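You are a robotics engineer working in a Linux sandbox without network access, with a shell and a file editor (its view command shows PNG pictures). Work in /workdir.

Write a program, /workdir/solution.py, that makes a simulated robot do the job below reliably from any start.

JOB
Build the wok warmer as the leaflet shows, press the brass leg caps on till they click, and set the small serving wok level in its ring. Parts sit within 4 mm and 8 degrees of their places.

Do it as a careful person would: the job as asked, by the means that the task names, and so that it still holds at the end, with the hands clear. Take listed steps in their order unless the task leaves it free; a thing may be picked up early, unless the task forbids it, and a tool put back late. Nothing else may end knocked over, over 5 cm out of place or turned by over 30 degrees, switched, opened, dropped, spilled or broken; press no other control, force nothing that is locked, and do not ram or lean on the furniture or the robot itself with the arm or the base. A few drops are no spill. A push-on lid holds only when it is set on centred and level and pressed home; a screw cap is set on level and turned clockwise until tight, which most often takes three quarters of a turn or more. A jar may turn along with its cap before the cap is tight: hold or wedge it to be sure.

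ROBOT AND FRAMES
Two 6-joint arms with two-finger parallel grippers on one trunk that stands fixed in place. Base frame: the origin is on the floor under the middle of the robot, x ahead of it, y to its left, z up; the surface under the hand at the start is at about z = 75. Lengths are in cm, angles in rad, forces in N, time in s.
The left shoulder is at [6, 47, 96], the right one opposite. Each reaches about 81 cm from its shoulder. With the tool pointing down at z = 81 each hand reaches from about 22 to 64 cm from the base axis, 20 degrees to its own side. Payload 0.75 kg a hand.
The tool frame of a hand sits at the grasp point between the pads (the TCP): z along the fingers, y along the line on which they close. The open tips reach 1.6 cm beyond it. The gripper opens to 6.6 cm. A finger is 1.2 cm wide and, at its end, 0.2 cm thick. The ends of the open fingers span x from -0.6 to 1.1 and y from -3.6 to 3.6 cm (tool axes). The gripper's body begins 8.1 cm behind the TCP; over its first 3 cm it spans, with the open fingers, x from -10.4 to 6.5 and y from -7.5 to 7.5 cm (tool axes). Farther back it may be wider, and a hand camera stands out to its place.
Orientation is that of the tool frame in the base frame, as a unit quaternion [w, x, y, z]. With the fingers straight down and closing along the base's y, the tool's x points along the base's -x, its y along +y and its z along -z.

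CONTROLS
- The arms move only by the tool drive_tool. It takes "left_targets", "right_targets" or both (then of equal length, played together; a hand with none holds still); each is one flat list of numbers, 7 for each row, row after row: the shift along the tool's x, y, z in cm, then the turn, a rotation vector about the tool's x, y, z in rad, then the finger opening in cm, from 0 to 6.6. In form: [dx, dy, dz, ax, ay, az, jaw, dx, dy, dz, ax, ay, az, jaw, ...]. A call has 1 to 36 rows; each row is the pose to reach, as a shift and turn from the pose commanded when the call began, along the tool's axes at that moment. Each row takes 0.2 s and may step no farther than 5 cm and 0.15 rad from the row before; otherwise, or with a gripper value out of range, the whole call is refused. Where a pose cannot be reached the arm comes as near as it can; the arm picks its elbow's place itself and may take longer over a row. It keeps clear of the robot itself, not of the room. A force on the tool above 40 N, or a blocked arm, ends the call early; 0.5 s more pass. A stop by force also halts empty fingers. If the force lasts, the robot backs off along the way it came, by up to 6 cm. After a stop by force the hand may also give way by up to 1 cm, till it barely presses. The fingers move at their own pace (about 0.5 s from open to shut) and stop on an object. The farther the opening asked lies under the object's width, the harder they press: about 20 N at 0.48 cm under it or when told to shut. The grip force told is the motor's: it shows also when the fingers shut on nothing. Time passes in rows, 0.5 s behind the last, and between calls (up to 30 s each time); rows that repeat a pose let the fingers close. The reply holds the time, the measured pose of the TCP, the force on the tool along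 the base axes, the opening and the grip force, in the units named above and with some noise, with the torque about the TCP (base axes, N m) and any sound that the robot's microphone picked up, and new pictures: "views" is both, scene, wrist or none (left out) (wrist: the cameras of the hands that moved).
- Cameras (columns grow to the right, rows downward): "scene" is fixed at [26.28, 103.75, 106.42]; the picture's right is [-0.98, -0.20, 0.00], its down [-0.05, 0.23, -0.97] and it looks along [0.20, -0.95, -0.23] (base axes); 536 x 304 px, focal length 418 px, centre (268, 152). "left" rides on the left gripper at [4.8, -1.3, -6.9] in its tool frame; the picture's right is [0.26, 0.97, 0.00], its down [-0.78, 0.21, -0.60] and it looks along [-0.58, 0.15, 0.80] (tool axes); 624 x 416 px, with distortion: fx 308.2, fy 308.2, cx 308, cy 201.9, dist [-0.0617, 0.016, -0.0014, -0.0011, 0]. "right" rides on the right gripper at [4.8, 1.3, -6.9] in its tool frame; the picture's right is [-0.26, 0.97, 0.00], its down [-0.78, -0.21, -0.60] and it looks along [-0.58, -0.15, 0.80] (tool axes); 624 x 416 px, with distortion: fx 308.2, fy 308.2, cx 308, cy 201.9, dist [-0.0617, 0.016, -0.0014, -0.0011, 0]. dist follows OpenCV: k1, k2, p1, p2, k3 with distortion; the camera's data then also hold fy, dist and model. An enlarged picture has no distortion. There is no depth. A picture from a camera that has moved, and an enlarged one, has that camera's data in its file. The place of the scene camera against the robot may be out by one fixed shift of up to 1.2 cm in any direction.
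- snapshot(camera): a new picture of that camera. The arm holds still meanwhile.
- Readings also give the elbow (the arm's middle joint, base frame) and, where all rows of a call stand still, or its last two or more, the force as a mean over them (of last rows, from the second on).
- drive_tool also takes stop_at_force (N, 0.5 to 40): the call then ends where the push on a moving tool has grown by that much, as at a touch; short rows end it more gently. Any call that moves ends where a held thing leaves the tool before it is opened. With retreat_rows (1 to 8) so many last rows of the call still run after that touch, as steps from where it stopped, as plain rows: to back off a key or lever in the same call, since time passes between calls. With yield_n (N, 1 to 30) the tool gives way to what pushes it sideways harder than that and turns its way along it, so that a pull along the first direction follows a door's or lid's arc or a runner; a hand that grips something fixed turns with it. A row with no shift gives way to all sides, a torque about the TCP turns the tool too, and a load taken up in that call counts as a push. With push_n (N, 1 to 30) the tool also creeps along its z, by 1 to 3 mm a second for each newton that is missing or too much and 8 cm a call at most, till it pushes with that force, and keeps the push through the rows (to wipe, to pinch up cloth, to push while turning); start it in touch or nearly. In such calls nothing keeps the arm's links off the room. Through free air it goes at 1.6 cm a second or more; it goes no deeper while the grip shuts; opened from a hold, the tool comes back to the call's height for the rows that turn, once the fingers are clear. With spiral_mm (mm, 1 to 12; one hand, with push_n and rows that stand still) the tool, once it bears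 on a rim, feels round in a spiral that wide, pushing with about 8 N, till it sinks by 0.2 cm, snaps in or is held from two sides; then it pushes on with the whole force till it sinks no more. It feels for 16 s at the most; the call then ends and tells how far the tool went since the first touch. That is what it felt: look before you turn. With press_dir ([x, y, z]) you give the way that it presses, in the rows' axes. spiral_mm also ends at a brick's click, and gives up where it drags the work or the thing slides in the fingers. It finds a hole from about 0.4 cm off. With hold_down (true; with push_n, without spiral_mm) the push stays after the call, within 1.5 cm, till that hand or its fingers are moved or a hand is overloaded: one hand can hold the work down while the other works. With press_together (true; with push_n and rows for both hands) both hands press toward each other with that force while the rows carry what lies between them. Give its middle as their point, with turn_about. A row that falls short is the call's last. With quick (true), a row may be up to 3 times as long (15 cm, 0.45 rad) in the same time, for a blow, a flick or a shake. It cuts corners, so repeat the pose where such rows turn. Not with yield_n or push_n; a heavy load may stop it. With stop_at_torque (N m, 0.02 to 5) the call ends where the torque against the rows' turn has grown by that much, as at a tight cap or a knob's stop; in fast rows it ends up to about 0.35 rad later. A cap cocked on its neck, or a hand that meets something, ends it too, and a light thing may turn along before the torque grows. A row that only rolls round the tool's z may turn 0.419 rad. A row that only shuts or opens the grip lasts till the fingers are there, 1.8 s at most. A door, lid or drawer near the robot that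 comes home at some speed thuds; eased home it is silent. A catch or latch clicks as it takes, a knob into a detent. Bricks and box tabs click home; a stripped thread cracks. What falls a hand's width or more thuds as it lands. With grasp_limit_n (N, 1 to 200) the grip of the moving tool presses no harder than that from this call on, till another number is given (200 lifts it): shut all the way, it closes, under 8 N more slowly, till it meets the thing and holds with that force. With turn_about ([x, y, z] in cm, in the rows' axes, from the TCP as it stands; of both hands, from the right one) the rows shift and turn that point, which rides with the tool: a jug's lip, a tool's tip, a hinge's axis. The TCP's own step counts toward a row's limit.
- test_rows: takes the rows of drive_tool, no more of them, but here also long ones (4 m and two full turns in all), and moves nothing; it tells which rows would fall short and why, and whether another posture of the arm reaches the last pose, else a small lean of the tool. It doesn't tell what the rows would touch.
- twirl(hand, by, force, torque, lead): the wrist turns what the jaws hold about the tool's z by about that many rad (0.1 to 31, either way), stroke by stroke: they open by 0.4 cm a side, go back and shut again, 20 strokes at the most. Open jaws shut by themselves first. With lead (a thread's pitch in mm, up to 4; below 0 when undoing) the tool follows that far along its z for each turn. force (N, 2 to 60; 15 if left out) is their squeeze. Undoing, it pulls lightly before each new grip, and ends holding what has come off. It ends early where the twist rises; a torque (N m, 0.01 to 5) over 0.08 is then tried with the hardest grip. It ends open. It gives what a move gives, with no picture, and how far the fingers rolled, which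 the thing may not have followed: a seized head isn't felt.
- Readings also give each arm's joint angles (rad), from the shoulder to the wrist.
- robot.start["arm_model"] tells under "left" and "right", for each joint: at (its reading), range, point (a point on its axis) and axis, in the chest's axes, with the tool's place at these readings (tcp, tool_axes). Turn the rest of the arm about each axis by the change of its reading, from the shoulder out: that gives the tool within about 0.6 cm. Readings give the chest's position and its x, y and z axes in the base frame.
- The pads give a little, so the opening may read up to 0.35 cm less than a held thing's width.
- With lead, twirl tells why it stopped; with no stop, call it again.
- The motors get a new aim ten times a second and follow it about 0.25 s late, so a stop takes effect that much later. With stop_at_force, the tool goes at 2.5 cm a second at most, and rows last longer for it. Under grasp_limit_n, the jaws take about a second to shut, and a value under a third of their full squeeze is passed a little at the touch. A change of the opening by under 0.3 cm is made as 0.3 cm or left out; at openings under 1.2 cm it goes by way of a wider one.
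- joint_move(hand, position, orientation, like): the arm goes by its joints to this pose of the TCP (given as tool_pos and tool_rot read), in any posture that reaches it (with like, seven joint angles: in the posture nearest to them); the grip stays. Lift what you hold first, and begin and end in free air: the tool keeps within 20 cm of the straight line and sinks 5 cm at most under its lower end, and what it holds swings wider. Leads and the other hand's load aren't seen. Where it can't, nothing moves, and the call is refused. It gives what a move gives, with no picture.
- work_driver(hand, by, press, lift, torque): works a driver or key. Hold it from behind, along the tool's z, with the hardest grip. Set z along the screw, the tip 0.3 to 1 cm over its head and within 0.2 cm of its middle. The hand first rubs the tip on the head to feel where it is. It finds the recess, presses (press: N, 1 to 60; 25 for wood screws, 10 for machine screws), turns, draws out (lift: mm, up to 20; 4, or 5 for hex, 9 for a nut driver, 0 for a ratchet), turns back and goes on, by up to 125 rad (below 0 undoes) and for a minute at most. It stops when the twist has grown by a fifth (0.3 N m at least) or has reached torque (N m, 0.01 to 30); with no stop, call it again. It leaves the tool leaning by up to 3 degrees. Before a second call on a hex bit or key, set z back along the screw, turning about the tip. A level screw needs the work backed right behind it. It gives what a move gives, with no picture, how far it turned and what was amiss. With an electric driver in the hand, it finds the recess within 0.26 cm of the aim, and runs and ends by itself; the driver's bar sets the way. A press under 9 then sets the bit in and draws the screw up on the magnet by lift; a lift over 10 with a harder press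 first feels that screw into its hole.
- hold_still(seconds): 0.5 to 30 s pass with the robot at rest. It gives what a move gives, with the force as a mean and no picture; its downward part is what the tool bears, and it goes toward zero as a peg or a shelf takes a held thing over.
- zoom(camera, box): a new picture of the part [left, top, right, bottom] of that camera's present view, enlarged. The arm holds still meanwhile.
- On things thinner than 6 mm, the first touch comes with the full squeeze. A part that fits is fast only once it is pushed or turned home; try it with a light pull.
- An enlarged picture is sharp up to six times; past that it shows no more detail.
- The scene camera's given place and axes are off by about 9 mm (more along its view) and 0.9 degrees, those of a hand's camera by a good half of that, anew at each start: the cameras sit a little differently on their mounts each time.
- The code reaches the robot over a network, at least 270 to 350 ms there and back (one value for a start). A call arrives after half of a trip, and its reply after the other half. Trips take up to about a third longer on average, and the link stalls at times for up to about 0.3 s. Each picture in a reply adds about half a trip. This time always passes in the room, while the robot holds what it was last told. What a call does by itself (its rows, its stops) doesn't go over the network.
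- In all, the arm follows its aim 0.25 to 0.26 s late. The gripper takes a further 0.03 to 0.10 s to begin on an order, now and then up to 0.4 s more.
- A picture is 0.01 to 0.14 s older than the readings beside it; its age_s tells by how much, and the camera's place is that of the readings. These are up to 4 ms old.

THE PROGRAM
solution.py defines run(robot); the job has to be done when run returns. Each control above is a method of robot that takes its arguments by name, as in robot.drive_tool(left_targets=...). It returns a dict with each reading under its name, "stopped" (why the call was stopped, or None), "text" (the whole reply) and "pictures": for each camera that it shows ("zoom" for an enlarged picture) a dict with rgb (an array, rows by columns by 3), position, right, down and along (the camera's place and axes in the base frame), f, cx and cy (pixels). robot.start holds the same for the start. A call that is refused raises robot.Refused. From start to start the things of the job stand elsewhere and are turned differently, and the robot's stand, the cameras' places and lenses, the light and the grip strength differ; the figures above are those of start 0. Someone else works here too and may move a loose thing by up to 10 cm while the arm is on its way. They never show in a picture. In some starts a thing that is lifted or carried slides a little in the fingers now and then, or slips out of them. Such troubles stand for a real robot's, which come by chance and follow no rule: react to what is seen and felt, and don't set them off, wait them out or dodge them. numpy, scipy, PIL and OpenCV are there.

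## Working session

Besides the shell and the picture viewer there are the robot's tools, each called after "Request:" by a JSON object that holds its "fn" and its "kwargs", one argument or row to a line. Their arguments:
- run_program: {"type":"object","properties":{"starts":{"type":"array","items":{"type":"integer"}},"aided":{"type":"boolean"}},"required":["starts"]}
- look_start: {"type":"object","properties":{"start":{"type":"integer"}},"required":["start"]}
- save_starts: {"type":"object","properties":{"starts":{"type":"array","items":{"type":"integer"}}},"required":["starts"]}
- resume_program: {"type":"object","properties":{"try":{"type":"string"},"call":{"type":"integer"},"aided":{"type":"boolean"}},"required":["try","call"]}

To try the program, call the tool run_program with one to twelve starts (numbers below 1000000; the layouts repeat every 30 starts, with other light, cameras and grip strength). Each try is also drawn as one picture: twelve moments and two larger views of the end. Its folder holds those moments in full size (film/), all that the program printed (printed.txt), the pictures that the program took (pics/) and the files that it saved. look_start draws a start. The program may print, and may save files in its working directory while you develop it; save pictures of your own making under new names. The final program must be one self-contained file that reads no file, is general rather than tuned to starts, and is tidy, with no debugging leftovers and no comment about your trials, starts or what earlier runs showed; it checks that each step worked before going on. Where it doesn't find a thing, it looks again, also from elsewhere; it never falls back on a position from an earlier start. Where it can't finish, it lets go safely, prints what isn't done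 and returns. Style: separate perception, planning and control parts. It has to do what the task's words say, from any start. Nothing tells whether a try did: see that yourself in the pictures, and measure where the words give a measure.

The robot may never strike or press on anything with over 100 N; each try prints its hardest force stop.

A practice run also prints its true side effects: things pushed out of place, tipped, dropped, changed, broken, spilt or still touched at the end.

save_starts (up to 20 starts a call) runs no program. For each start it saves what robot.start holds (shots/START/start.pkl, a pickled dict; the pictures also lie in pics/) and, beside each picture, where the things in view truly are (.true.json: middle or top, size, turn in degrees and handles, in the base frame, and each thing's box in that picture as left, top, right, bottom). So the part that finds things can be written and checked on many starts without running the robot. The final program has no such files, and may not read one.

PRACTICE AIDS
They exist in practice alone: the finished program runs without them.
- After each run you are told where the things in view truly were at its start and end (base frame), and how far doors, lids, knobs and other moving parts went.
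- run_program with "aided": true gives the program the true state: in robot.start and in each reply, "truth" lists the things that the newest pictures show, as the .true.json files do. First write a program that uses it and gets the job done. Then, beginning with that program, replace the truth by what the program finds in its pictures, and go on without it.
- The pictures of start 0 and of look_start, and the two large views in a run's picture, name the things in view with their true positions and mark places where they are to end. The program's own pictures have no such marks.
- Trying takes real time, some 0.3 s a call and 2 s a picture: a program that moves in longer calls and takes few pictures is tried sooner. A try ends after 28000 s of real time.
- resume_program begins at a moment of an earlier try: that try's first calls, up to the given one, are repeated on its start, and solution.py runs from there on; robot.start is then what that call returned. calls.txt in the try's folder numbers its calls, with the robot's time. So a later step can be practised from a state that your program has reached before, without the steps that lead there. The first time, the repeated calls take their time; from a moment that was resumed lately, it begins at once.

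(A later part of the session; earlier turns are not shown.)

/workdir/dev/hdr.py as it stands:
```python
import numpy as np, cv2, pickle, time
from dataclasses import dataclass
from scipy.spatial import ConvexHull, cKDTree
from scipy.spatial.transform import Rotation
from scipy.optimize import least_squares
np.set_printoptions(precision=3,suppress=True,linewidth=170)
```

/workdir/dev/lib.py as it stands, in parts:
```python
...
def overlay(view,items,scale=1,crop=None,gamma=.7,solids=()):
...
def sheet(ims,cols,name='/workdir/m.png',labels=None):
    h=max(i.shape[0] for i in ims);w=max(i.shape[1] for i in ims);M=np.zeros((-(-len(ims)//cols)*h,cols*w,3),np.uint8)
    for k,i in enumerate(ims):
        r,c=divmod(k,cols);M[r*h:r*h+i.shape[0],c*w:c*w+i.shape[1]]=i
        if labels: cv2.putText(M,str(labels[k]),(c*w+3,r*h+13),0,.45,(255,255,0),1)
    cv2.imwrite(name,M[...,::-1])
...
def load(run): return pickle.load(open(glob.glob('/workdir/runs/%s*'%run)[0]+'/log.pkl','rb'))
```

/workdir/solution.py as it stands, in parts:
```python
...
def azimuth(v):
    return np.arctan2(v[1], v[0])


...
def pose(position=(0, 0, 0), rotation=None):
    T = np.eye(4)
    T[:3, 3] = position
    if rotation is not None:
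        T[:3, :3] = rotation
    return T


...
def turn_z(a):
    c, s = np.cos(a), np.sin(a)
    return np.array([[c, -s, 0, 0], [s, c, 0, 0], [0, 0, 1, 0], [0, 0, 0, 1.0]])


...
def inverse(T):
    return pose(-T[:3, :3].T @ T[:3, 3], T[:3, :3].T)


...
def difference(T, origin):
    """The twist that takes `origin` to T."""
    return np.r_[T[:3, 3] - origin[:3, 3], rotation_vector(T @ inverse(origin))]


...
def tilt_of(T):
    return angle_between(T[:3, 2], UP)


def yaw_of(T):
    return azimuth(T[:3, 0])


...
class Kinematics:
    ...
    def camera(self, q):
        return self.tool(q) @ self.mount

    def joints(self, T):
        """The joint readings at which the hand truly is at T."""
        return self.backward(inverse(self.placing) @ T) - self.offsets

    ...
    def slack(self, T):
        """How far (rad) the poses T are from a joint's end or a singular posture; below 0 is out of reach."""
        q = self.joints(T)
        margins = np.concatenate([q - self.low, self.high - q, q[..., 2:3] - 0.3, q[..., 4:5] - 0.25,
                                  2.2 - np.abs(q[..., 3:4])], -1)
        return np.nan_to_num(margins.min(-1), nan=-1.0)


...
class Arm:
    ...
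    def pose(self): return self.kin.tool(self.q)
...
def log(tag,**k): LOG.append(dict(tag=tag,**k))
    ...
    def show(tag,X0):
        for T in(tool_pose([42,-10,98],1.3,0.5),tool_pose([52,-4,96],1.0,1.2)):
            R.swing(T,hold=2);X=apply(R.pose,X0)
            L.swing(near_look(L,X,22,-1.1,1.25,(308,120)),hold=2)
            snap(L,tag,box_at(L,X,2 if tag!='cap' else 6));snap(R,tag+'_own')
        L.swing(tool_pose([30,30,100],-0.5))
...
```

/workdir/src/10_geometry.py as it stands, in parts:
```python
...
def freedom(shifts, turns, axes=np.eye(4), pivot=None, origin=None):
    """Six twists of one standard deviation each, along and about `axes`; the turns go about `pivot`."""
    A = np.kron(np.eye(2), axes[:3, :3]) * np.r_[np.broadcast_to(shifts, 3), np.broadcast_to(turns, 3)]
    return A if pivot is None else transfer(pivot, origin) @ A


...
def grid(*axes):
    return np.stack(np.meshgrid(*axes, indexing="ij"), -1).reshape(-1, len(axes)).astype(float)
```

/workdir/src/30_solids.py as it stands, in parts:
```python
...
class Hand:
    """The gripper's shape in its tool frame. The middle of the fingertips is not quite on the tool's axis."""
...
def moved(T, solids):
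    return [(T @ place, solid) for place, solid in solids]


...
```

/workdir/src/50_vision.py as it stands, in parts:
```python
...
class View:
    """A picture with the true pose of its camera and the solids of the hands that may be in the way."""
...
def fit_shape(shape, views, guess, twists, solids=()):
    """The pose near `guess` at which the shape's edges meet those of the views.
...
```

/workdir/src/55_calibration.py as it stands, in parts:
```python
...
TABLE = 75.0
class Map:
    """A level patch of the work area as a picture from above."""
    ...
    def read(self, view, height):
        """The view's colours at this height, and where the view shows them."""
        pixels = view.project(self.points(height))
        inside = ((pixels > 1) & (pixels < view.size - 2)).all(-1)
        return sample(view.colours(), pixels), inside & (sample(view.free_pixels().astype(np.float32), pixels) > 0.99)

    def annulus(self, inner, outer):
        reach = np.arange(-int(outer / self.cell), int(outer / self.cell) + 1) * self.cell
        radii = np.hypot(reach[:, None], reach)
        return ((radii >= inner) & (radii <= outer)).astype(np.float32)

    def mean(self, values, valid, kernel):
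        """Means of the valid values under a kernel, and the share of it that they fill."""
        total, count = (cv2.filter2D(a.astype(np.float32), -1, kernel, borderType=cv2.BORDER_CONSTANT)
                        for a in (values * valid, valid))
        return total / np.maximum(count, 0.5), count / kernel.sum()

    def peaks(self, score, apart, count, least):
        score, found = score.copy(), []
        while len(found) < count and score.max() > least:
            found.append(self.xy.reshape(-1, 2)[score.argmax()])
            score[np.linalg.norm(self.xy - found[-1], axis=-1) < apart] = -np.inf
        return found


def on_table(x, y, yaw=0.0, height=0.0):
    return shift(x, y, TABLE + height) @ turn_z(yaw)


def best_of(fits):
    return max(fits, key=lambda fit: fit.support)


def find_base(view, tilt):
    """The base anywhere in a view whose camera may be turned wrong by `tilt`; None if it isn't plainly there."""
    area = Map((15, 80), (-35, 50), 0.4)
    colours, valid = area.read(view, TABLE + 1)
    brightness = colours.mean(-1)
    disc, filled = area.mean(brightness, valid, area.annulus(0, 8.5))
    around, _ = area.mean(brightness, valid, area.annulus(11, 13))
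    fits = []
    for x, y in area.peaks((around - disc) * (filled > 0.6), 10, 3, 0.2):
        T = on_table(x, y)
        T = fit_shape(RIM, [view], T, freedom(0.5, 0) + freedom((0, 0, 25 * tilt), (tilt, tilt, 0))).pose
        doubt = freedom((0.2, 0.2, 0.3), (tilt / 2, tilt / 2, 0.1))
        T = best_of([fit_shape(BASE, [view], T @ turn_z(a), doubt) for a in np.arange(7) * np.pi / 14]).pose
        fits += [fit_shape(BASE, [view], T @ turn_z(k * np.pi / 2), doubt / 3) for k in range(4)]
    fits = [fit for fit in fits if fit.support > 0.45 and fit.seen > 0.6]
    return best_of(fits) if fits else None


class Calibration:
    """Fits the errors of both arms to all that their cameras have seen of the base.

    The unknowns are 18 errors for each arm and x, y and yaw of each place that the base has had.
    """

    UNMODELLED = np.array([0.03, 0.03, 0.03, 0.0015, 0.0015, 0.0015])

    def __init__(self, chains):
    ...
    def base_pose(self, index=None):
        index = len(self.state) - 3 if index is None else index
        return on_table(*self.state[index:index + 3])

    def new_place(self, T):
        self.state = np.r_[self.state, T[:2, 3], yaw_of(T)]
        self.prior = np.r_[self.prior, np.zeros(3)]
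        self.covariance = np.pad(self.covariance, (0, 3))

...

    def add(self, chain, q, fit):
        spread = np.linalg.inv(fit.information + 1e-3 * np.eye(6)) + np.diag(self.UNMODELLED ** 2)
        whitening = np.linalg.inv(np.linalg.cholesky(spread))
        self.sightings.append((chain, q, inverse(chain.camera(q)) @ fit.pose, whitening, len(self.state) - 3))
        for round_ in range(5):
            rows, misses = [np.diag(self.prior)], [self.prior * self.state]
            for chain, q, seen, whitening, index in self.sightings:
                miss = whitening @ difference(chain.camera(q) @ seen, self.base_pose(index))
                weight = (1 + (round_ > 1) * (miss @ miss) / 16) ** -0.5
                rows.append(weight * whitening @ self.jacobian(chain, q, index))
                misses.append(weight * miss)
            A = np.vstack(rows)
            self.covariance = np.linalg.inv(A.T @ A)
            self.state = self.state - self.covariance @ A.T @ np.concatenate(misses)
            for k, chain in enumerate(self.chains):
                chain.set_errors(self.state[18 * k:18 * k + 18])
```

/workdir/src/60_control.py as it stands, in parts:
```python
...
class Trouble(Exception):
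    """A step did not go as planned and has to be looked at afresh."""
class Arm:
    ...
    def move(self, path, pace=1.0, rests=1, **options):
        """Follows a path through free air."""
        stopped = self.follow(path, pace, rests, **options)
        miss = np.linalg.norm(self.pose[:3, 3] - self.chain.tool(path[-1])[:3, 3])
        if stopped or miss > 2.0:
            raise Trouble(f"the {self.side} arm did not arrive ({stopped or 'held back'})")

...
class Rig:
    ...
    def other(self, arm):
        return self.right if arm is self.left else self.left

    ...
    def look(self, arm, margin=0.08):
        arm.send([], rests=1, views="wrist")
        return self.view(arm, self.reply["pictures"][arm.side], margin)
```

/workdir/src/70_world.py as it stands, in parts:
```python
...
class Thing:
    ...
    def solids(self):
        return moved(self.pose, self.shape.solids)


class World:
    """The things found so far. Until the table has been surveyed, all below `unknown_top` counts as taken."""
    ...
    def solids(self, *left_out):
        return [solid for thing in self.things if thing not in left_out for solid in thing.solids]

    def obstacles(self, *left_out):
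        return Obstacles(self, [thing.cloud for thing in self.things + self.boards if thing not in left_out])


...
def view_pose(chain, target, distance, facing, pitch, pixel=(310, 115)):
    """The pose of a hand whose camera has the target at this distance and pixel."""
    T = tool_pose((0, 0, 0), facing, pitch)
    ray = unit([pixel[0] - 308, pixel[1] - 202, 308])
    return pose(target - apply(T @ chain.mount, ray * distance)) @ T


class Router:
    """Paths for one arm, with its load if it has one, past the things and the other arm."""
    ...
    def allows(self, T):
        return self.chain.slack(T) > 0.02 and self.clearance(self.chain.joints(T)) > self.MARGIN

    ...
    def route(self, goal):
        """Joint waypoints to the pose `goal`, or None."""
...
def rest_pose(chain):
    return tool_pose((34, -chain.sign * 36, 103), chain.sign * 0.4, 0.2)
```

```bash
cd /workdir; cat > src/00_header.py <<'EOF'
"""Builds the wok warmer as its leaflet shows, presses the leg caps on and sets the wok in its ring."""

from dataclasses import dataclass

import cv2
import numpy as np
from scipy.spatial import ConvexHull, cKDTree
from scipy.spatial.transform import Rotation
EOF
cat > dev/tail.py <<'EOF'
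# ---- development harness ----
import pickle,time,traceback,sys,os
np.set_printoptions(precision=2,suppress=True,linewidth=190)
cv2.setNumThreads(1)
_LOG=open('log.pkl','wb'); _TXT=open('log.txt','w'); _STATE=dict(n=0,pic=0,t=0.,truth=None)
_NAMES={id(v):k for k,v in list(globals().items()) if isinstance(v,Shape)}
_SOLIDS={id(h):('hand',i) for i,h in enumerate([Hand.FINGER,*Hand.BODY,Hand.CAMERA])}
for _k,_v in list(globals().items()):
    if isinstance(_v,Shape):
        for _i,(_p,_s) in enumerate(_v.solids): _SOLIDS[id(_s)]=(_k,_i)
def _plain(o):
    if isinstance(o,Shape): return {'@':'shape','name':_NAMES.get(id(o))}
    if isinstance(o,(Hull,Lathe)): return {'@':'solid','key':_SOLIDS.get(id(o))}
    if isinstance(o,View): return {'@':'view','meta':o.meta,'camera':o.camera.copy(),'hands':_plain(o.hands),'margin':o.margin}
    if isinstance(o,Arm): return {'@':'arm','side':o.side}
    if isinstance(o,Kinematics): return {'@':'chain','side':o.side}
    if hasattr(o,'__dataclass_fields__'): return {'@':'data','cls':type(o).__name__,'fields':{k:_plain(getattr(o,k)) for k in o.__dataclass_fields__}}
    if isinstance(o,dict): return {k:_plain(v) for k,v in o.items() if k!='rgb'}
    if isinstance(o,(list,tuple)): return [_plain(v) for v in o]
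    if o is None or isinstance(o,(np.ndarray,np.generic,str,int,float,bool)): return o
    return repr(type(o))
def _log(kind,**d): pickle.dump((kind,_STATE['n'],_plain(d)),_LOG); _LOG.flush()
def _say(*a): print('[%d %.0fs]'%(_STATE['n'],_STATE['t']),*a,file=_TXT,flush=True)
_view_init=View.__init__
def _init(self,picture,*a,**k): _view_init(self,picture,*a,**k); self.meta={k:v for k,v in picture.items() if k!='rgb'}
View.__init__=_init
class _Recorder:
    def __init__(s,robot):
        s.robot,s.start,s.Refused=robot,robot.start,robot.Refused
        for c,p in s.start['pictures'].items(): p['index'],p['name']=-1,c
        _log('start',reply=s.start)
    def __getattr__(s,name):
        def call(**a):
            try: r=getattr(s.robot,name)(**a)
            except s.Refused as e: _log('refused',name=name,args=a,why=str(e)); _say('REFUSED',name,e); raise
            _STATE['n']+=1; _STATE['t']=r.get('t',_STATE['t'])
            for c,p in r.get('pictures',{}).items(): p['index'],p['name']=_STATE['pic'],c; _STATE['pic']+=1
            if r.get('pictures') and 'truth' in r: _STATE['truth']=r['truth']
            if r.get('stopped') or 'out of reach' in r['text']: _say('STOPPED',r.get('stopped'),r['text'][-200:].replace('\n',' '))
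            if r.get('sound'): _say('SOUND',r['sound'])
            _log('call',name=name,args=a,reply=r); return r
        return call
def _trace(owner,name,show=None,keep=True):
    f=getattr(owner,name) if owner else globals()[name]
    def g(*a,**k):
        t=time.process_time(); r=f(*a,**k)
        if keep: _log(name,args=a[1:] if owner else a,kw=k,result=r)
        if show: _say(name,show(r,*a,**k),'cpu %.1f'%(time.process_time()-t))
        return r
    setattr(owner,name,g) if owner else globals().__setitem__(name,g)
def _p(T): return 'xyz %s tilt %.1f yaw %.1f'%(T[:3,3],np.degrees(tilt_of(T)),np.degrees(yaw_of(T)))
EOF
cat > dev/mk.py <<'EOF'
import sys,glob
parts=[open(f).read().strip('\n') for f in sorted(glob.glob('/workdir/src/*.py'))]
if len(sys.argv)>1: parts+=[open('/workdir/dev/'+f).read() for f in ['tail.py']+sys.argv[1:]]
s='\n\n\n'.join(parts).rstrip('\n')+'\n'
compile(s,'solution.py','exec'); open('/workdir/solution.py','w').write(s); print(len(s.splitlines()),'lines')
EOF
cat >> dev/lib.py <<'EOF'
import json,functools
def rundir(run,start=None): return sorted(glob.glob('/workdir/runs/%03d_start%s'%(int(run),'*' if start is None else start)))[0]
@functools.lru_cache(None)
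def _picfiles(d): return [f for f in sorted(glob.glob(d+'/pics/*.png'),key=lambda f:int(os.path.basename(f).split('_')[0])) if not os.path.basename(f).startswith('000_')]
def picture(d,meta):
    f=d+'/pics/000_%s.png'%meta['name'] if meta['index']<0 else _picfiles(d)[meta['index']]
    assert meta['name'] in os.path.basename(f),(f,meta['name'])
    return dict(meta,rgb=np.ascontiguousarray(cv2.imread(f)[...,::-1]))
def restore(d,o):
    if isinstance(o,list): return [restore(d,v) for v in o]
    if not isinstance(o,dict): return o
    k=o.get('@')
    if k=='shape': return globals().get(o['name'])
    if k=='solid':
        if o['key'] is None: return None
        n,i=o['key']; return [Hand.FINGER,*Hand.BODY,Hand.CAMERA][i] if n=='hand' else globals()[n].solids[i][1]
    if k=='view':
        v=View(picture(d,o['meta']),o['camera'],restore(d,o['hands']),o['margin']); v.meta=o['meta']; return v
    if k=='data': return globals()[o['cls']](**restore(d,o['fields']))
    return {a:restore(d,b) for a,b in o.items()}
def events(d,*kinds):
    out=[]
    with open(d+'/log.pkl','rb') as f:
        while True:
            try: e=pickle.load(f)
            except (EOFError,pickle.UnpicklingError): return out
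            if not kinds or e[0] in kinds: out.append(e)
def P(T): return 'xyz %s tilt %.1f yaw %.1f'%(T[:3,3].round(2),np.degrees(tilt_of(T)),np.degrees(yaw_of(T)))
EOF
python - <<'EOF'
import re
p='/workdir/src/55_calibration.py'
s=open(p).read()
a=s.index('def find_base');b=s.index('class Calibration')
s=s[:a]+'''def quarter_turns(T):
    return [T @ turn_z(k * np.pi / 2) for k in range(4)]


def open_side(view, T):
    """The quarter turn of the base at T that the view bears out best."""
    return best_of([fit_shape(BASE, [view], turned, freedom(0.05, 0.01)) for turned in quarter_turns(T)])


def find_base(view, tilt):
    """The base anywhere in a view whose camera may be turned wrong by `tilt`; None if it isn't plainly there."""
    area = Map((15, 80), (-35, 50), 0.4)
    colours, valid = area.read(view, TABLE + 1)
    brightness = colours.mean(-1)
    disc, filled = area.mean(brightness, valid, area.annulus(0, 8.5))
    around, _ = area.mean(brightness, valid, area.annulus(11, 13))
    fits = []
    for x, y in area.peaks((around - disc) * (filled > 0.6), 10, 3, 0.2):
        T = on_table(x, y)
        T = fit_shape(RIM, [view], T, freedom(0.5, 0) + freedom((0, 0, 25 * tilt), (tilt, tilt, 0))).pose
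        doubt = freedom((0.2, 0.2, 0.3), (tilt / 2, tilt / 2, 0.1))
        T = best_of([fit_shape(BASE, [view], T @ turn_z(a), doubt) for a in np.arange(7) * np.pi / 14]).pose
        fits.append(open_side(view, T))
    fits = [fit for fit in fits if fit.support > 0.45 and fit.seen > 0.6]
    return best_of(fits) if fits else None


'''+s[b:]
s=s.replace('''    def add(self, chain, q, fit):
        spread = np.linalg.inv(fit.information + 1e-3 * np.eye(6)) + np.diag(self.UNMODELLED ** 2)
        whitening = np.linalg.inv(np.linalg.cholesky(spread))
        self.sightings.append((chain, q, inverse(chain.camera(q)) @ fit.pose, whitening, len(self.state) - 3))
''','''    def add(self, chain, q, fit):
        """Takes in a sighting. One that the errors can't explain means that the base has moved."""
        if any(sighting[0] is chain for sighting in self.sightings):
            seen = min(quarter_turns(fit.pose), key=lambda T: abs(difference(T, self.base_pose())[5]))
            surprise = np.linalg.norm(np.linalg.solve(self.doubt(chain, q), difference(seen, self.base_pose())))
        else:
            surprise = np.inf
        if surprise > 6:
            seen = fit.pose
            self.new_place(seen)
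        spread = np.linalg.inv(fit.information + 1e-3 * np.eye(6)) + np.diag(self.UNMODELLED ** 2)
        whitening = np.linalg.inv(np.linalg.cholesky(spread))
        self.sightings.append((chain, q, inverse(chain.camera(q)) @ seen, whitening, len(self.state) - 3))
        self.solve()
        return surprise

    def solve(self):
''')
open(p,'w').write(s)
EOF
cat > src/75_scout.py <<'EOF'
# ----------------------------------------------------------------------------
# Looking round: where to put the cameras, and what they tell of the world
# ----------------------------------------------------------------------------

class Scout:
    """Moves the hand cameras about and keeps the world up to date."""

    def __init__(self, rig, world):
        self.rig, self.world = rig, world
        self.calibration = Calibration(arm.chain for arm in rig.arms)
        self.base = None

    def router(self, arm):
        return Router(arm, self.rig.other(arm), self.world.obstacles())

    def go(self, arm, poses):
        """Takes the hand to the first of these poses that it can get to."""
        router = self.router(arm)
        for T in poses:
            path = router.route(T) if router.allows(T) else None
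            if path:
                return arm.move(path)
        raise Trouble(f"the {arm.side} arm finds no way")

    def park(self, arm):
        self.go(arm, [rest_pose(arm.chain)])

    def stances(self, arm, target, distance, facing=None, pitch=0.1):
        """Poses from which the arm's camera sees the target, the nearest to the wish first."""
        radial = azimuth(target - arm.chain.shoulder)
        facing = radial if facing is None else facing
        changes = grid((0, 4, 9, 15), np.linspace(-1.5, 1.5, 11), np.linspace(-0.8, 0.8, 9))
        order = np.argsort(((changes / (6, 0.6, 0.3)) ** 2).sum(1))
        return (view_pose(arm.chain, target, distance + d, facing + f, pitch + p) for d, f, p in changes[order])

    def look_at(self, arm, target, distance, **wish):
        self.go(arm, self.stances(arm, np.asarray(target, float), distance, **wish))
        return self.rig.look(arm)

    def sight_base(self, arm, view):
        """Finds the base in a fresh view and learns from it about the arm."""
        fit = None
        if self.calibration.sightings:
            doubt = self.calibration.doubt(arm.chain, arm.q)
            if np.linalg.norm(doubt[:3]) < 1.5:
                fit = fit_shape(BASE, [view], self.base.pose, doubt)
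        if fit is None or fit.support < 0.45:
            fit = find_base(view, 0.05)
        if fit is None:
            return False
        seen = open_side(view, fit.pose).pose if fit.seen > 0.85 or not self.base else fit.pose
        self.calibration.add(arm.chain, arm.q, fit)
        self.base = self.base or Thing(BASE, seen, mounted=True)
        self.base.pose = min(quarter_turns(self.calibration.base_pose()), key=lambda T: abs(difference(T, seen)[5]))
        return True

    def seek_base(self, arm):
        """Looks where the base was seen last, then all over the middle of the table."""
        places = [self.base.pose[:2, 3]] if self.base else []
        for x, y in places + [(48, 8), (40, -2), (40, 20), (56, 0), (56, 18), (46, -14), (46, 30)]:
            self.go(arm, self.stances(arm, np.array([x, y, TABLE]), 33))
            if self.sight_base(arm, self.rig.look(arm, margin=0.5)):
                return
        raise Trouble("the base is nowhere to be seen")

    def calibrate(self, arm, count):
        """Looks at the base from the stances of which least is known."""
        self.seek_base(arm)
        for _ in range(count):
            target = self.base.centre
            radial = azimuth(target - arm.chain.shoulder)
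            poses = np.array([view_pose(arm.chain, target, d, radial + f, p, (u, 115)) for d, f, p, u in
                              grid((21, 26, 33), np.linspace(-1.8, 1.8, 9), np.linspace(-0.6, 0.9, 7), (220, 400))])
            poses = poses[arm.chain.slack(poses) > 0.1]
            doubts = np.array([np.linalg.norm(self.calibration.doubt(arm.chain, q)[:3]) for q in arm.chain.joints(poses)])
            self.go(arm, poses[np.argsort(np.abs(doubts - 1.0))])
            if not self.sight_base(arm, self.rig.look(arm, margin=0.3)):
                self.seek_base(arm)
EOF
cat > dev/t1.py <<'EOF'
_trace(Calibration,'add',lambda r,s,c,q,f:'%s surprise %.1f sup %.2f seen %.2f q %s base %s'%(c.side,r,f.support,f.seen,q,_p(s.base_pose())))
_trace(None,'find_base',lambda r,*a:r and _p(r.pose))
_trace(Rig,'look')
def run(robot):
    rig=Rig(_Recorder(robot)); world=World(); sc=Scout(rig,world); L,R=rig.arms
    try:
        sc.park(R); sc.calibrate(L,8); sc.park(L); sc.calibrate(R,7); sc.park(R); sc.seek_base(L)
        _log('errors',state=sc.calibration.state,base=sc.base.pose); _say(sc.calibration.state[:36].reshape(2,18)*np.r_[[57.3]*6,1,1,1,[57.3]*3,1,1,1,[57.3]*3])
        y=sc.base.pose[1,3]
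        def shot(arm,tag,x,y,d,**k):
            v=sc.look_at(arm,(x,y,76),d,**k); _log('survey',view=v,side=arm.side,tag=tag,q=arm.q,truth=_STATE['truth'])
        shot(L,'c0',48,y-12,30,facing=-0.9); shot(L,'c1',32,y-10,28,facing=-1.1); shot(L,'w0',36,y+27,30,facing=0); shot(L,'w1',54,y+27,30,facing=0)
        sc.park(L)
        shot(R,'a0',33,y-44,27,facing=0); shot(R,'a1',32,y-30,27,facing=0.3); shot(R,'a2',32,y-15,27,facing=0.6)
        shot(R,'b2',48,y-18,27,facing=0.4); shot(R,'b1',46,y-30,27,facing=0); shot(R,'b0',50,y-42,27,facing=0)
        shot(R,'c1',60,y-33,27,facing=0.1); shot(R,'c2',60,y-22,27,facing=0.3)
        sc.park(R)
        print('ok',_p(sc.base.pose),'t',_STATE['t'],'cpu',time.process_time())
    except Exception: print(traceback.format_exc()[-600:])
EOF
python dev/mk.py t1.py
```

```text
1306 lines
```

Request:
{"fn": "run_program", "kwargs": {
  "starts": [0,1],
  "aided": true
}}

```text
start 0: the program ran to its end; ended at 181 s after 69 calls; force stops 0; side effects: none; picture: runs/014_start0/film.png
truly, at the start (base frame, cm): iron warmer base middle [43.5, 17.0, 76.1], turned 16.0 degrees; burner holder middle [41.6, -2.5, 77.2], turned -87.0 degrees; blue fuel cell middle [42.0, -11.4, 77.6], turned -87.0 degrees; brass flame collar middle [35.4, -20.5, 76.5], turned 162.0 degrees; green wind plate middle [52.2, -4.0, 78.7], turned 3.0 degrees; green wind plate middle [52.5, -10.9, 78.7], turned 3.0 degrees; green wind plate middle [52.8, -17.9, 78.7], turned 3.0 degrees; warmer leg middle [61.1, -1.5, 80.6], turned -87.0 degrees; warmer leg middle [61.3, -7.5, 80.6], turned -87.0 degrees; warmer leg middle [61.6, -13.5, 80.6], turned -87.0 degrees; warmer leg middle [61.9, -19.5, 80.6], turned -87.0 degrees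; black wok ring middle [36.5, 43.5, 77.4], turned -89.0 degrees; small serving wok middle [57.0, 44.0, 79.0], turned -89.0 degrees; brass leg cap middle [33.7, -11.4, 76.6], turned 150.0 degrees; brass leg cap middle [26.7, -1.1, 75.7], turned 151.0 degrees; brass leg cap middle [28.6, -10.1, 75.7], turned -47.0 degrees
truly, at the end (base frame, cm): iron warmer base middle [43.5, 17.0, 76.1], turned 16.0 degrees; burner holder middle [41.6, -2.5, 77.2], turned -87.0 degrees; blue fuel cell middle [42.0, -11.4, 77.6], turned -87.0 degrees; brass flame collar middle [35.4, -20.5, 76.5], turned 162.0 degrees; green wind plate middle [52.2, -4.0, 78.7], turned 3.0 degrees; green wind plate middle [52.5, -10.9, 78.7], turned 3.0 degrees; green wind plate middle [52.8, -17.9, 78.7], turned 3.0 degrees; warmer leg middle [61.1, -1.5, 80.6], turned -87.0 degrees; warmer leg middle [61.3, -7.5, 80.6], turned -87.0 degrees; warmer leg middle [61.6, -13.5, 80.6], turned -87.0 degrees; warmer leg middle [61.9, -19.5, 80.6], turned -87.0 degrees; black wok ring middle [36.5, 43.5, 77.4], turned -89.0 degrees; small serving wok middle [57.0, 44.0, 79.0], turned -89.0 degrees; brass leg cap middle [33.7, -11.4, 76.6], turned 150.0 degrees; brass leg cap middle [26.7, -1.1, 75.7], turned 151.0 degrees; brass leg cap middle [28.6, -10.1, 75.7], turned -47.0 degrees
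ok xyz [43.28 17.24 75.  ] tilt 0.0 yaw 16.0 t 180.5 cpu 10.381526325

start 1: the program ran to its end; ended at 188 s after 78 calls; force stops 0; side effects: none; picture: runs/014_start1/film.png
truly, at the start (base frame, cm): iron warmer base middle [47.2, 6.4, 76.1], turned -88.0 degrees; burner holder middle [46.0, -8.9, 77.2], turned -73.0 degrees; blue fuel cell middle [38.2, -14.3, 77.6], turned 79.0 degrees; brass flame collar middle [32.0, -31.5, 76.5], turned 130.0 degrees; green wind plate middle [51.3, -14.3, 78.7], turned 3.0 degrees; green wind plate middle [51.6, -21.3, 78.7], turned 3.0 degrees; green wind plate middle [51.9, -28.3, 78.7], turned 3.0 degrees; warmer leg middle [60.2, -11.9, 80.6], turned -87.0 degrees; warmer leg middle [60.5, -17.9, 80.6], turned -87.0 degrees; warmer leg middle [60.8, -23.9, 80.6], turned -87.0 degrees; warmer leg middle [61.0, -29.9, 80.6], turned -87.0 degrees; black wok ring middle [38.7, 33.0, 77.4], turned -89.0 degrees; small serving wok middle [59.2, 33.4, 79.0], turned -89.0 degrees; brass leg cap middle [49.9, -24.2, 76.6], turned 167.0 degrees; brass leg cap middle [50.6, -32.6, 76.6], turned -50.0 degrees; warmer parts board middle [46.6, -21.5, 76.0], turned -87.0 degrees
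truly, at the end (base frame, cm): iron warmer base middle [47.2, 6.4, 76.1], turned -88.0 degrees; burner holder middle [46.0, -8.9, 77.2], turned -73.0 degrees; blue fuel cell middle [38.2, -14.3, 77.6], turned 79.0 degrees; brass flame collar middle [32.0, -31.5, 76.5], turned 130.0 degrees; green wind plate middle [51.3, -14.3, 78.7], turned 3.0 degrees; green wind plate middle [51.6, -21.3, 78.7], turned 3.0 degrees; green wind plate middle [51.9, -28.3, 78.7], turned 3.0 degrees; warmer leg middle [60.2, -11.9, 80.6], turned -87.0 degrees; warmer leg middle [60.5, -17.9, 80.6], turned -87.0 degrees; warmer leg middle [60.8, -23.9, 80.6], turned -87.0 degrees; warmer leg middle [61.0, -29.9, 80.6], turned -87.0 degrees; black wok ring middle [38.7, 33.0, 77.4], turned -89.0 degrees; small serving wok middle [59.2, 33.4, 79.0], turned -89.0 degrees; brass leg cap middle [49.9, -24.2, 76.6], turned 167.0 degrees; brass leg cap middle [57.3, -14.1, 76.6], turned 170.0 degrees; brass leg cap middle [50.6, -32.6, 76.6], turned -50.0 degrees
ok xyz [47.35  6.59 75.  ] tilt 0.0 yaw -88.2 t 187.9 cpu 17.233265528
```

```bash
cd /workdir; cat runs/014_start0/log.txt | cut -c1-170; tail -22 runs/014_start1/log.txt | cut -c1-170; cat > dev/v1.py <<'EOF'
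from lib import *
d=rundir(sys.argv[1],sys.argv[2]);E=[restore(d,e[2]) for e in events(d,'survey')]
sheet([cv2.resize(e['view'].rgb,(416,277),interpolation=cv2.INTER_AREA) for e in E],4,labels=[e['tag'] for e in E])
EOF
cd dev; python v1.py 14 1
```

```text
[3 6s] find_base xyz [43.43 15.93 74.26] tilt 1.9 yaw 16.9 cpu 0.9
[3 6s] add left surprise inf sup 0.78 seen 0.62 q [ 0.79  0.39  1.31 -0.01  1.35  0.04] base xyz [43.33 17.29 75.  ] tilt 0.0 yaw 16.8 cpu 0.0
[5 13s] add left surprise 1.5 sup 0.63 seen 0.76 q [0.52 1.04 0.4  0.37 1.8  1.27] base xyz [43.35 16.97 75.  ] tilt 0.0 yaw 16.7 cpu 0.0
[8 23s] add left surprise 1.7 sup 0.55 seen 1.00 q [ 0.05 -0.09  2.35  0.82  1.   -2.02] base xyz [43.43 16.89 75.  ] tilt 0.0 yaw 16.3 cpu 0.0
[11 32s] add left surprise 1.2 sup 0.55 seen 0.73 q [ 1.22  0.33  1.64 -0.39  1.33  2.03] base xyz [43.4  17.02 75.  ] tilt 0.0 yaw 16.0 cpu 0.0
[14 42s] add left surprise 2.4 sup 0.68 seen 0.71 q [ 0.92  1.    0.54 -0.55  1.86 -1.18] base xyz [43.32 17.02 75.  ] tilt 0.0 yaw 15.7 cpu 0.0
[16 47s] add left surprise 2.0 sup 0.62 seen 0.81 q [ 1.11  0.28  1.88 -0.64  1.18 -1.03] base xyz [43.24 17.03 75.  ] tilt 0.0 yaw 15.9 cpu 0.0
[18 54s] add left surprise 1.1 sup 0.56 seen 0.84 q [ 0.41 -0.24  2.33  0.2   0.65 -0.37] base xyz [43.23 17.03 75.  ] tilt 0.0 yaw 15.9 cpu 0.0
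[20 62s] add left surprise 1.5 sup 0.54 seen 0.92 q [ 0.08  0.71  1.13  0.43  1.78 -2.39] base xyz [43.19 17.04 75.  ] tilt 0.0 yaw 15.9 cpu 0.0
[23 75s] add left surprise 0.9 sup 0.72 seen 0.75 q [0.29 0.2  1.66 0.6  1.4  1.29] base xyz [43.18 17.04 75.  ] tilt 0.0 yaw 15.9 cpu 0.0
[26 85s] find_base xyz [43.78 17.28 75.52] tilt 0.6 yaw 16.5 cpu 1.6
[26 85s] add right surprise inf sup 0.57 seen 0.92 q [ 1.08  0.79  0.76 -0.02  1.32  0.04] base xyz [43.6  17.62 75.  ] tilt 0.0 yaw 16.5 cpu 0.0
[28 91s] add right surprise 0.6 sup 0.48 seen 0.98 q [ 0.96  0.4   1.62  0.57  0.62 -0.92] base xyz [43.75 17.39 75.  ] tilt 0.0 yaw 15.6 cpu 0.0
[30 97s] add right surprise 1.6 sup 0.57 seen 0.77 q [ 1.31  0.81  0.75 -0.38  1.42  1.18] base xyz [43.6  17.33 75.  ] tilt 0.0 yaw 16.2 cpu 0.0
[32 102s] add right surprise 1.2 sup 0.49 seen 1.00 q [ 1.26  0.47  1.5  -0.28  0.55  0.41] base xyz [43.49 17.25 75.  ] tilt 0.0 yaw 15.9 cpu 0.0
[34 107s] find_base xyz [43.52 17.19 74.93] tilt 0.4 yaw 15.8 cpu 1.1
[34 107s] add right surprise 1.6 sup 0.49 seen 1.00 q [ 0.71  0.64  1.22  0.7   1.14 -1.5 ] base xyz [43.42 17.22 75.  ] tilt 0.0 yaw 16.0 cpu 0.0
[36 112s] add right surprise 1.1 sup 0.57 seen 0.74 q [ 0.9   0.57  1.19  0.07  0.98 -0.18] base xyz [43.45 17.24 75.  ] tilt 0.0 yaw 15.9 cpu 0.0
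[38 117s] add right surprise 0.3 sup 0.57 seen 0.94 q [ 0.86  0.75  0.8   0.35  1.4  -1.11] base xyz [43.45 17.21 75.  ] tilt 0.0 yaw 15.9 cpu 0.0
[40 126s] add right surprise 0.9 sup 0.62 seen 0.70 q [ 1.31  0.79  0.8  -0.38  1.4   1.18] base xyz [43.45 17.19 75.  ] tilt 0.0 yaw 15.9 cpu 0.0
[43 134s] find_base xyz [43.15 17.1  75.01] tilt 0.2 yaw 15.8 cpu 1.1
[43 134s] add left surprise 0.9 sup 0.66 seen 0.92 q [ 0.74  0.09  1.77 -0.01  1.18  0.09] base xyz [43.28 17.24 75.  ] tilt 0.0 yaw 16.0 cpu 0.0
[43 134s] [[-0.19  0.22  0.1  -0.23  0.71 -1.19  0.21  0.16 -0.65 -0.52  0.32  0.05  0.05  0.02  0.32 -0.08  0.01  0.  ]
 [ 0.1   0.54 -0.26  0.11 -0.02  0.66  0.39  0.2  -0.14 -0.18 -0.44  0.03 -0.05 -0.02 -0.18  0.12 -0.12 -0.  ]]
[15 46s] add left surprise 0.6 sup 0.64 seen 0.94 q [0.81 0.41 1.27 0.   1.4  0.1 ] base xyz [47.75  6.66 75.  ] tilt 0.0 yaw -87.9 cpu 0.0
[17 51s] find_base None cpu 1.4
[19 56s] add left surprise 0.7 sup 0.63 seen 0.93 q [0.8  0.39 1.29 0.01 1.39 0.09] base xyz [47.75  6.67 75.  ] tilt 0.0 yaw -88.0 cpu 0.0
[21 60s] find_base None cpu 1.5
[23 66s] add left surprise 0.7 sup 0.64 seen 0.93 q [0.79 0.4  1.26 0.01 1.41 0.08] base xyz [47.75  6.67 75.  ] tilt 0.0 yaw -88.0 cpu 0.0
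[25 70s] find_base None cpu 1.6
[27 76s] add left surprise 0.5 sup 0.64 seen 0.95 q [0.81 0.4  1.27 0.   1.4  0.1 ] base xyz [47.74  6.67 75.  ] tilt 0.0 yaw -88.0 cpu 0.0
[29 80s] find_base None cpu 1.6
[31 85s] add left surprise 0.5 sup 0.64 seen 0.94 q [0.8  0.4  1.27 0.01 1.4  0.09] base xyz [47.74  6.67 75.  ] tilt 0.0 yaw -88.0 cpu 0.0
[34 93s] find_base xyz [47.91  6.05 74.68] tilt 3.9 yaw -85.7 cpu 1.6
[34 93s] add right surprise inf sup 0.63 seen 0.96 q [ 0.94  0.5   1.24 -0.02  1.12  0.03] base xyz [46.17  7.42 75.  ] tilt 0.0 yaw -86.8 cpu 0.0
[36 99s] add right surprise 1.1 sup 0.61 seen 0.70 q [ 1.24  0.52  1.31 -0.47  1.2   1.32] base xyz [46.25  7.34 75.  ] tilt 0.0 yaw -87.3 cpu 0.0
[39 109s] add right surprise 1.5 sup 0.70 seen 0.84 q [ 1.26  0.85  0.65 -0.66  1.68 -1.55] base xyz [46.24  7.64 75.  ] tilt 0.0 yaw -86.9 cpu 0.0
[41 115s] add right surprise 2.2 sup 0.49 seen 1.00 q [ 0.46  0.99  0.6   0.58  1.71 -1.8 ] base xyz [45.98  7.54 75.  ] tilt 0.0 yaw -87.0 cpu 0.0
[43 120s] add right surprise 1.7 sup 0.50 seen 0.98 q [ 0.84  0.21  1.95  0.64  0.5  -1.1 ] base xyz [45.93  7.44 75.  ] tilt 0.0 yaw -86.9 cpu 0.0
[45 126s] add right surprise 1.0 sup 0.62 seen 0.95 q [ 1.26  0.86  0.64 -0.35  1.35  0.78] base xyz [45.95  7.47 75.  ] tilt 0.0 yaw -87.0 cpu 0.0
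[47 130s] add right surprise 1.0 sup 0.62 seen 0.72 q [ 0.59  0.61  1.15  0.26  1.11 -0.91] base xyz [45.97  7.5  75.  ] tilt 0.0 yaw -87.0 cpu 0.0
[49 135s] add right surprise 1.3 sup 0.47 seen 1.00 q [ 1.21  0.29  1.84 -0.48  0.41  0.57] base xyz [46.01  7.52 75.  ] tilt 0.0 yaw -87.0 cpu 0.0
[52 143s] find_base xyz [47.77  6.66 74.99] tilt 0.1 yaw -88.0 cpu 0.7
[52 143s] add left surprise 1.3 sup 0.63 seen 0.94 q [ 0.81  0.36  1.35 -0.    1.37  0.1 ] base xyz [47.35  6.59 75.  ] tilt 0.0 yaw -88.2 cpu 0.0
[52 143s] [[ 0.25  0.02  0.05 -0.42 -1.54 -3.28 -0.23 -0.15  0.42 -0.09 -0.02  0.35 -0.24  0.1  -0.01  0.1  -0.1   0.02]
 [-1.16 -0.23 -0.03  3.47  0.64  0.8  -0.01  0.2   0.09 -0.25 -0.79  0.04  0.24 -0.1   0.17  0.11  0.07 -0.02]]
```

View /workdir/m.png

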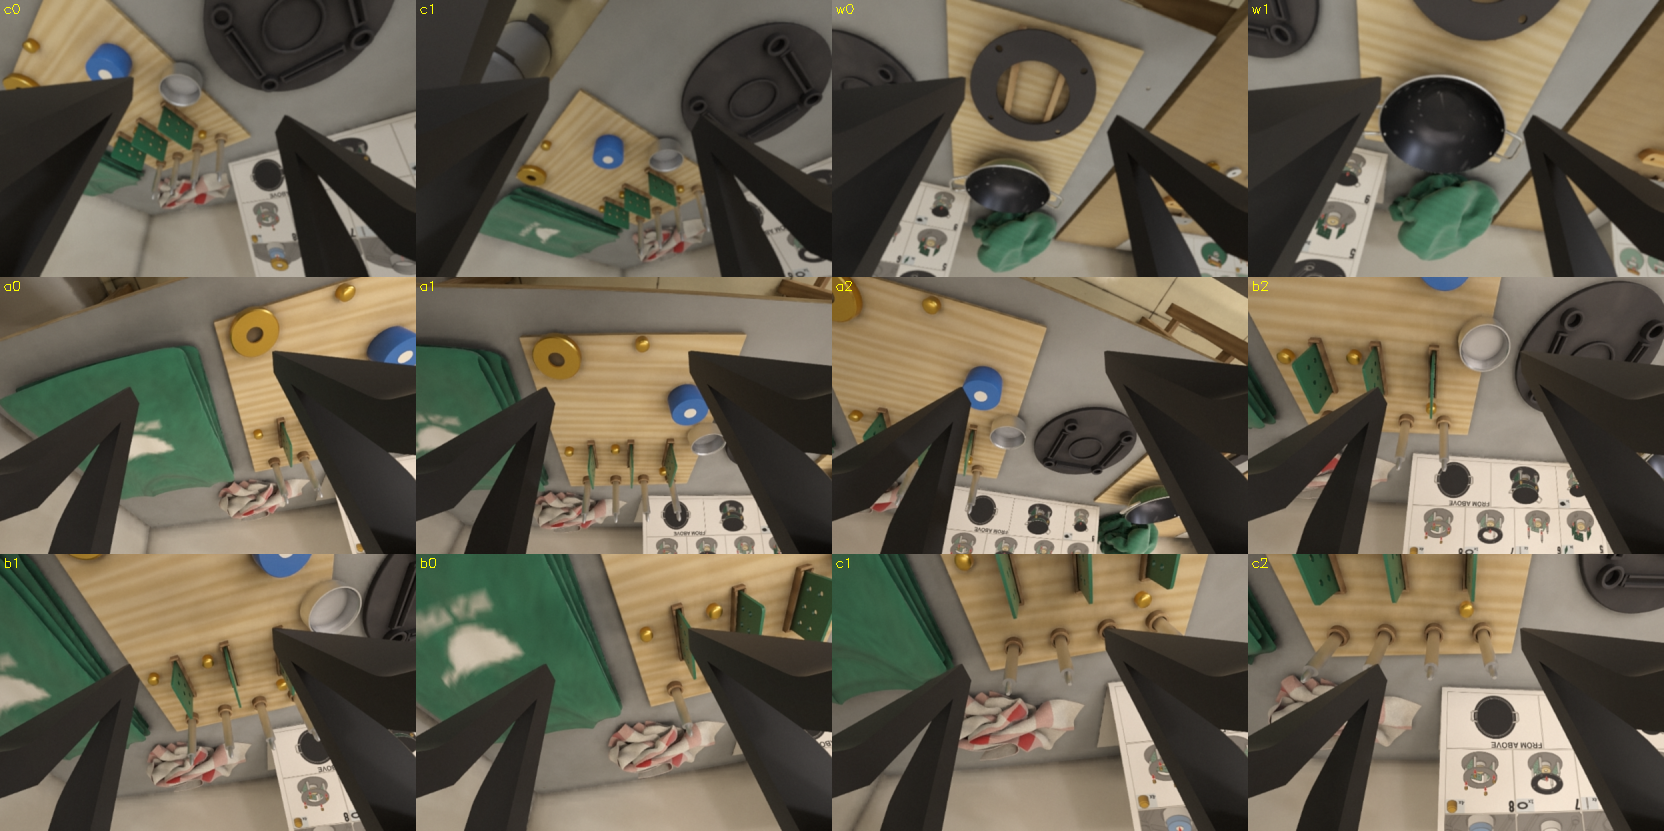

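```bash
cd /workdir/dev; head -8 ../runs/014_start1/log.txt | cut -c1-150; cat > v2.py <<'EOF'
from lib import *
d=rundir(14,1);E=[restore(d,e[2])['result'] for e in events(d,'look')][:17]
B=on_table(47.6,6.6,np.radians(-88));ims=[];lab=[]
for i in [0,1,3,12,15]:
    v=E[i];f=fit_shape(RIM,[v],B,freedom(0.8,0.03));g=fit_shape(BASE,[v],f.pose,freedom(0.3,0.04));h=fit_shape(BASE,[v],g.pose@turn_z(.6),freedom(0.1,0.04))
    print(i,P(g.pose),'rim %.2f base %.2f wrong %.2f seen %.2f'%(f.support,g.support,h.support,g.seen))
    ims+=[overlay(v,[(BASE,g.pose)],crop=330)]
sheet(ims,5)
EOF
python v2.py
```

```text
[3 6s] find_base xyz [46.82  7.86 75.15] tilt 2.0 yaw -84.3 cpu 0.9
[3 6s] add left surprise inf sup 0.63 seen 0.90 q [ 0.79  0.39  1.31 -0.    1.35  0.04] base xyz [48.21  7.73 75.  ] tilt 0.0 yaw -84.5 cpu 0.0
[5 11s] add left surprise 1.7 sup 0.57 seen 0.96 q [ 0.51  0.13  1.79  0.44  1.1  -1.32] base xyz [48.05  6.73 75.  ] tilt 0.0 yaw -87.2 cpu 0.0
[8 20s] add left surprise 1.6 sup 0.65 seen 0.67 q [0.45 0.52 1.14 0.61 1.58 1.5 ] base xyz [47.65  6.83 75.  ] tilt 0.0 yaw -87.7 cpu 0.0
[11 32s] add left surprise 1.5 sup 0.68 seen 0.89 q [ 1.18  0.95  0.45 -0.55  2.09 -1.07] base xyz [47.75  6.66 75.  ] tilt 0.0 yaw -87.9 cpu 0.0
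[13 41s] find_base None cpu 1.4
[15 46s] add left surprise 0.6 sup 0.64 seen 0.94 q [0.81 0.41 1.27 0.   1.4  0.1 ] base xyz [47.75  6.66 75.  ] tilt 0.0 yaw -87.9 cpu 0.0
[17 51s] find_base None cpu 1.4
0 xyz [46.81  7.86 75.16] tilt 2.0 yaw -84.3 rim 0.95 base 0.63 wrong 0.37 seen 0.90
1 xyz [48.28  7.9  74.39] tilt 1.3 yaw -85.0 rim 0.89 base 0.57 wrong 0.36 seen 0.96
3 xyz [47.76  6.76 75.15] tilt 0.5 yaw -87.8 rim 0.98 base 0.68 wrong 0.41 seen 0.89
12 xyz [47.89  6.86 74.92] tilt 0.4 yaw -87.5 rim 0.86 base 0.43 wrong 0.35 seen 1.00
15 xyz [45.73  7.85 74.79] tilt 0.7 yaw -86.7 rim 0.93 base 0.61 wrong 0.41 seen 0.70
```

View /workdir/m.png

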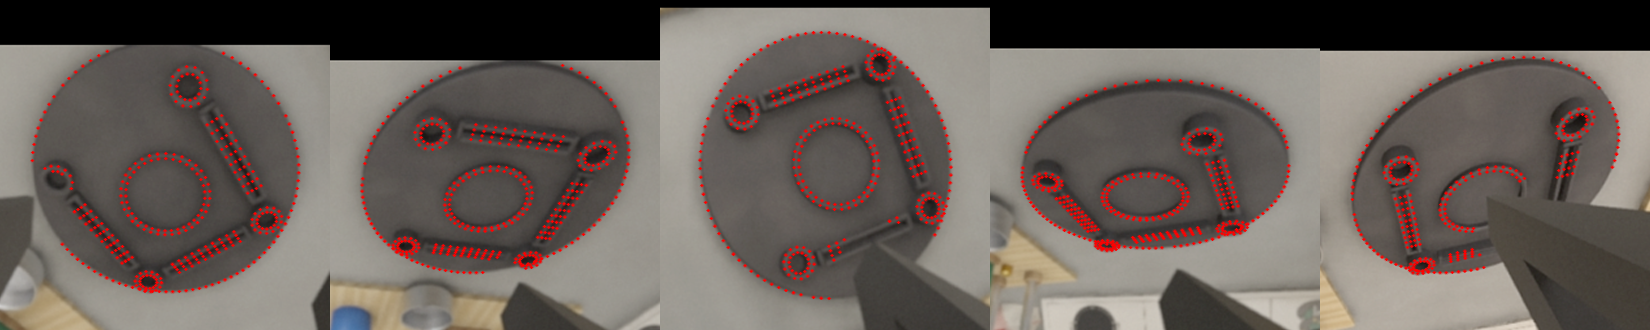

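```bash
cd /workdir; python - <<'EOF'
p='/workdir/src/75_scout.py'
s=open(p).read()
a=s.index('    def calibrate(')
s=s[:a]+'''    def calibrate(self, arm, count):
        """Looks at the base from the stances of which least is known."""
        self.seek_base(arm)
        choices = grid((21, 26, 33), np.linspace(-1.8, 1.8, 9), np.linspace(-0.5, 0.55, 6), (230, 390))
        for _ in range(count):
            target = self.base.centre
            radial = azimuth(target - arm.chain.shoulder)
            poses = np.array([view_pose(arm.chain, target, d, radial + f, p, (u, 115)) for d, f, p, u in choices])
            joints = arm.chain.joints(poses)
            doubts = [np.linalg.norm(self.calibration.doubt(arm.chain, q)[:3]) if slack > 0.1 else np.inf
                      for q, slack in zip(joints, arm.chain.slack(poses))]
            self.go(arm, poses[np.argsort(np.abs(np.array(doubts) - 1.0))])
            choices = choices[~(np.abs(joints - arm.q).max(1) < 0.35)]
            if not self.sight_base(arm, self.rig.look(arm, margin=0.3)):
                self.seek_base(arm)
'''
s=s.replace('fit.support < 0.45','fit.support < 0.42')
open(p,'w').write(s)
EOF
sed -i 's/fit.support > 0.45 and fit.seen > 0.6/fit.support > 0.42 and fit.seen > 0.55/' src/55_calibration.py; python dev/mk.py t1.py
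```

```text
1308 lines
```

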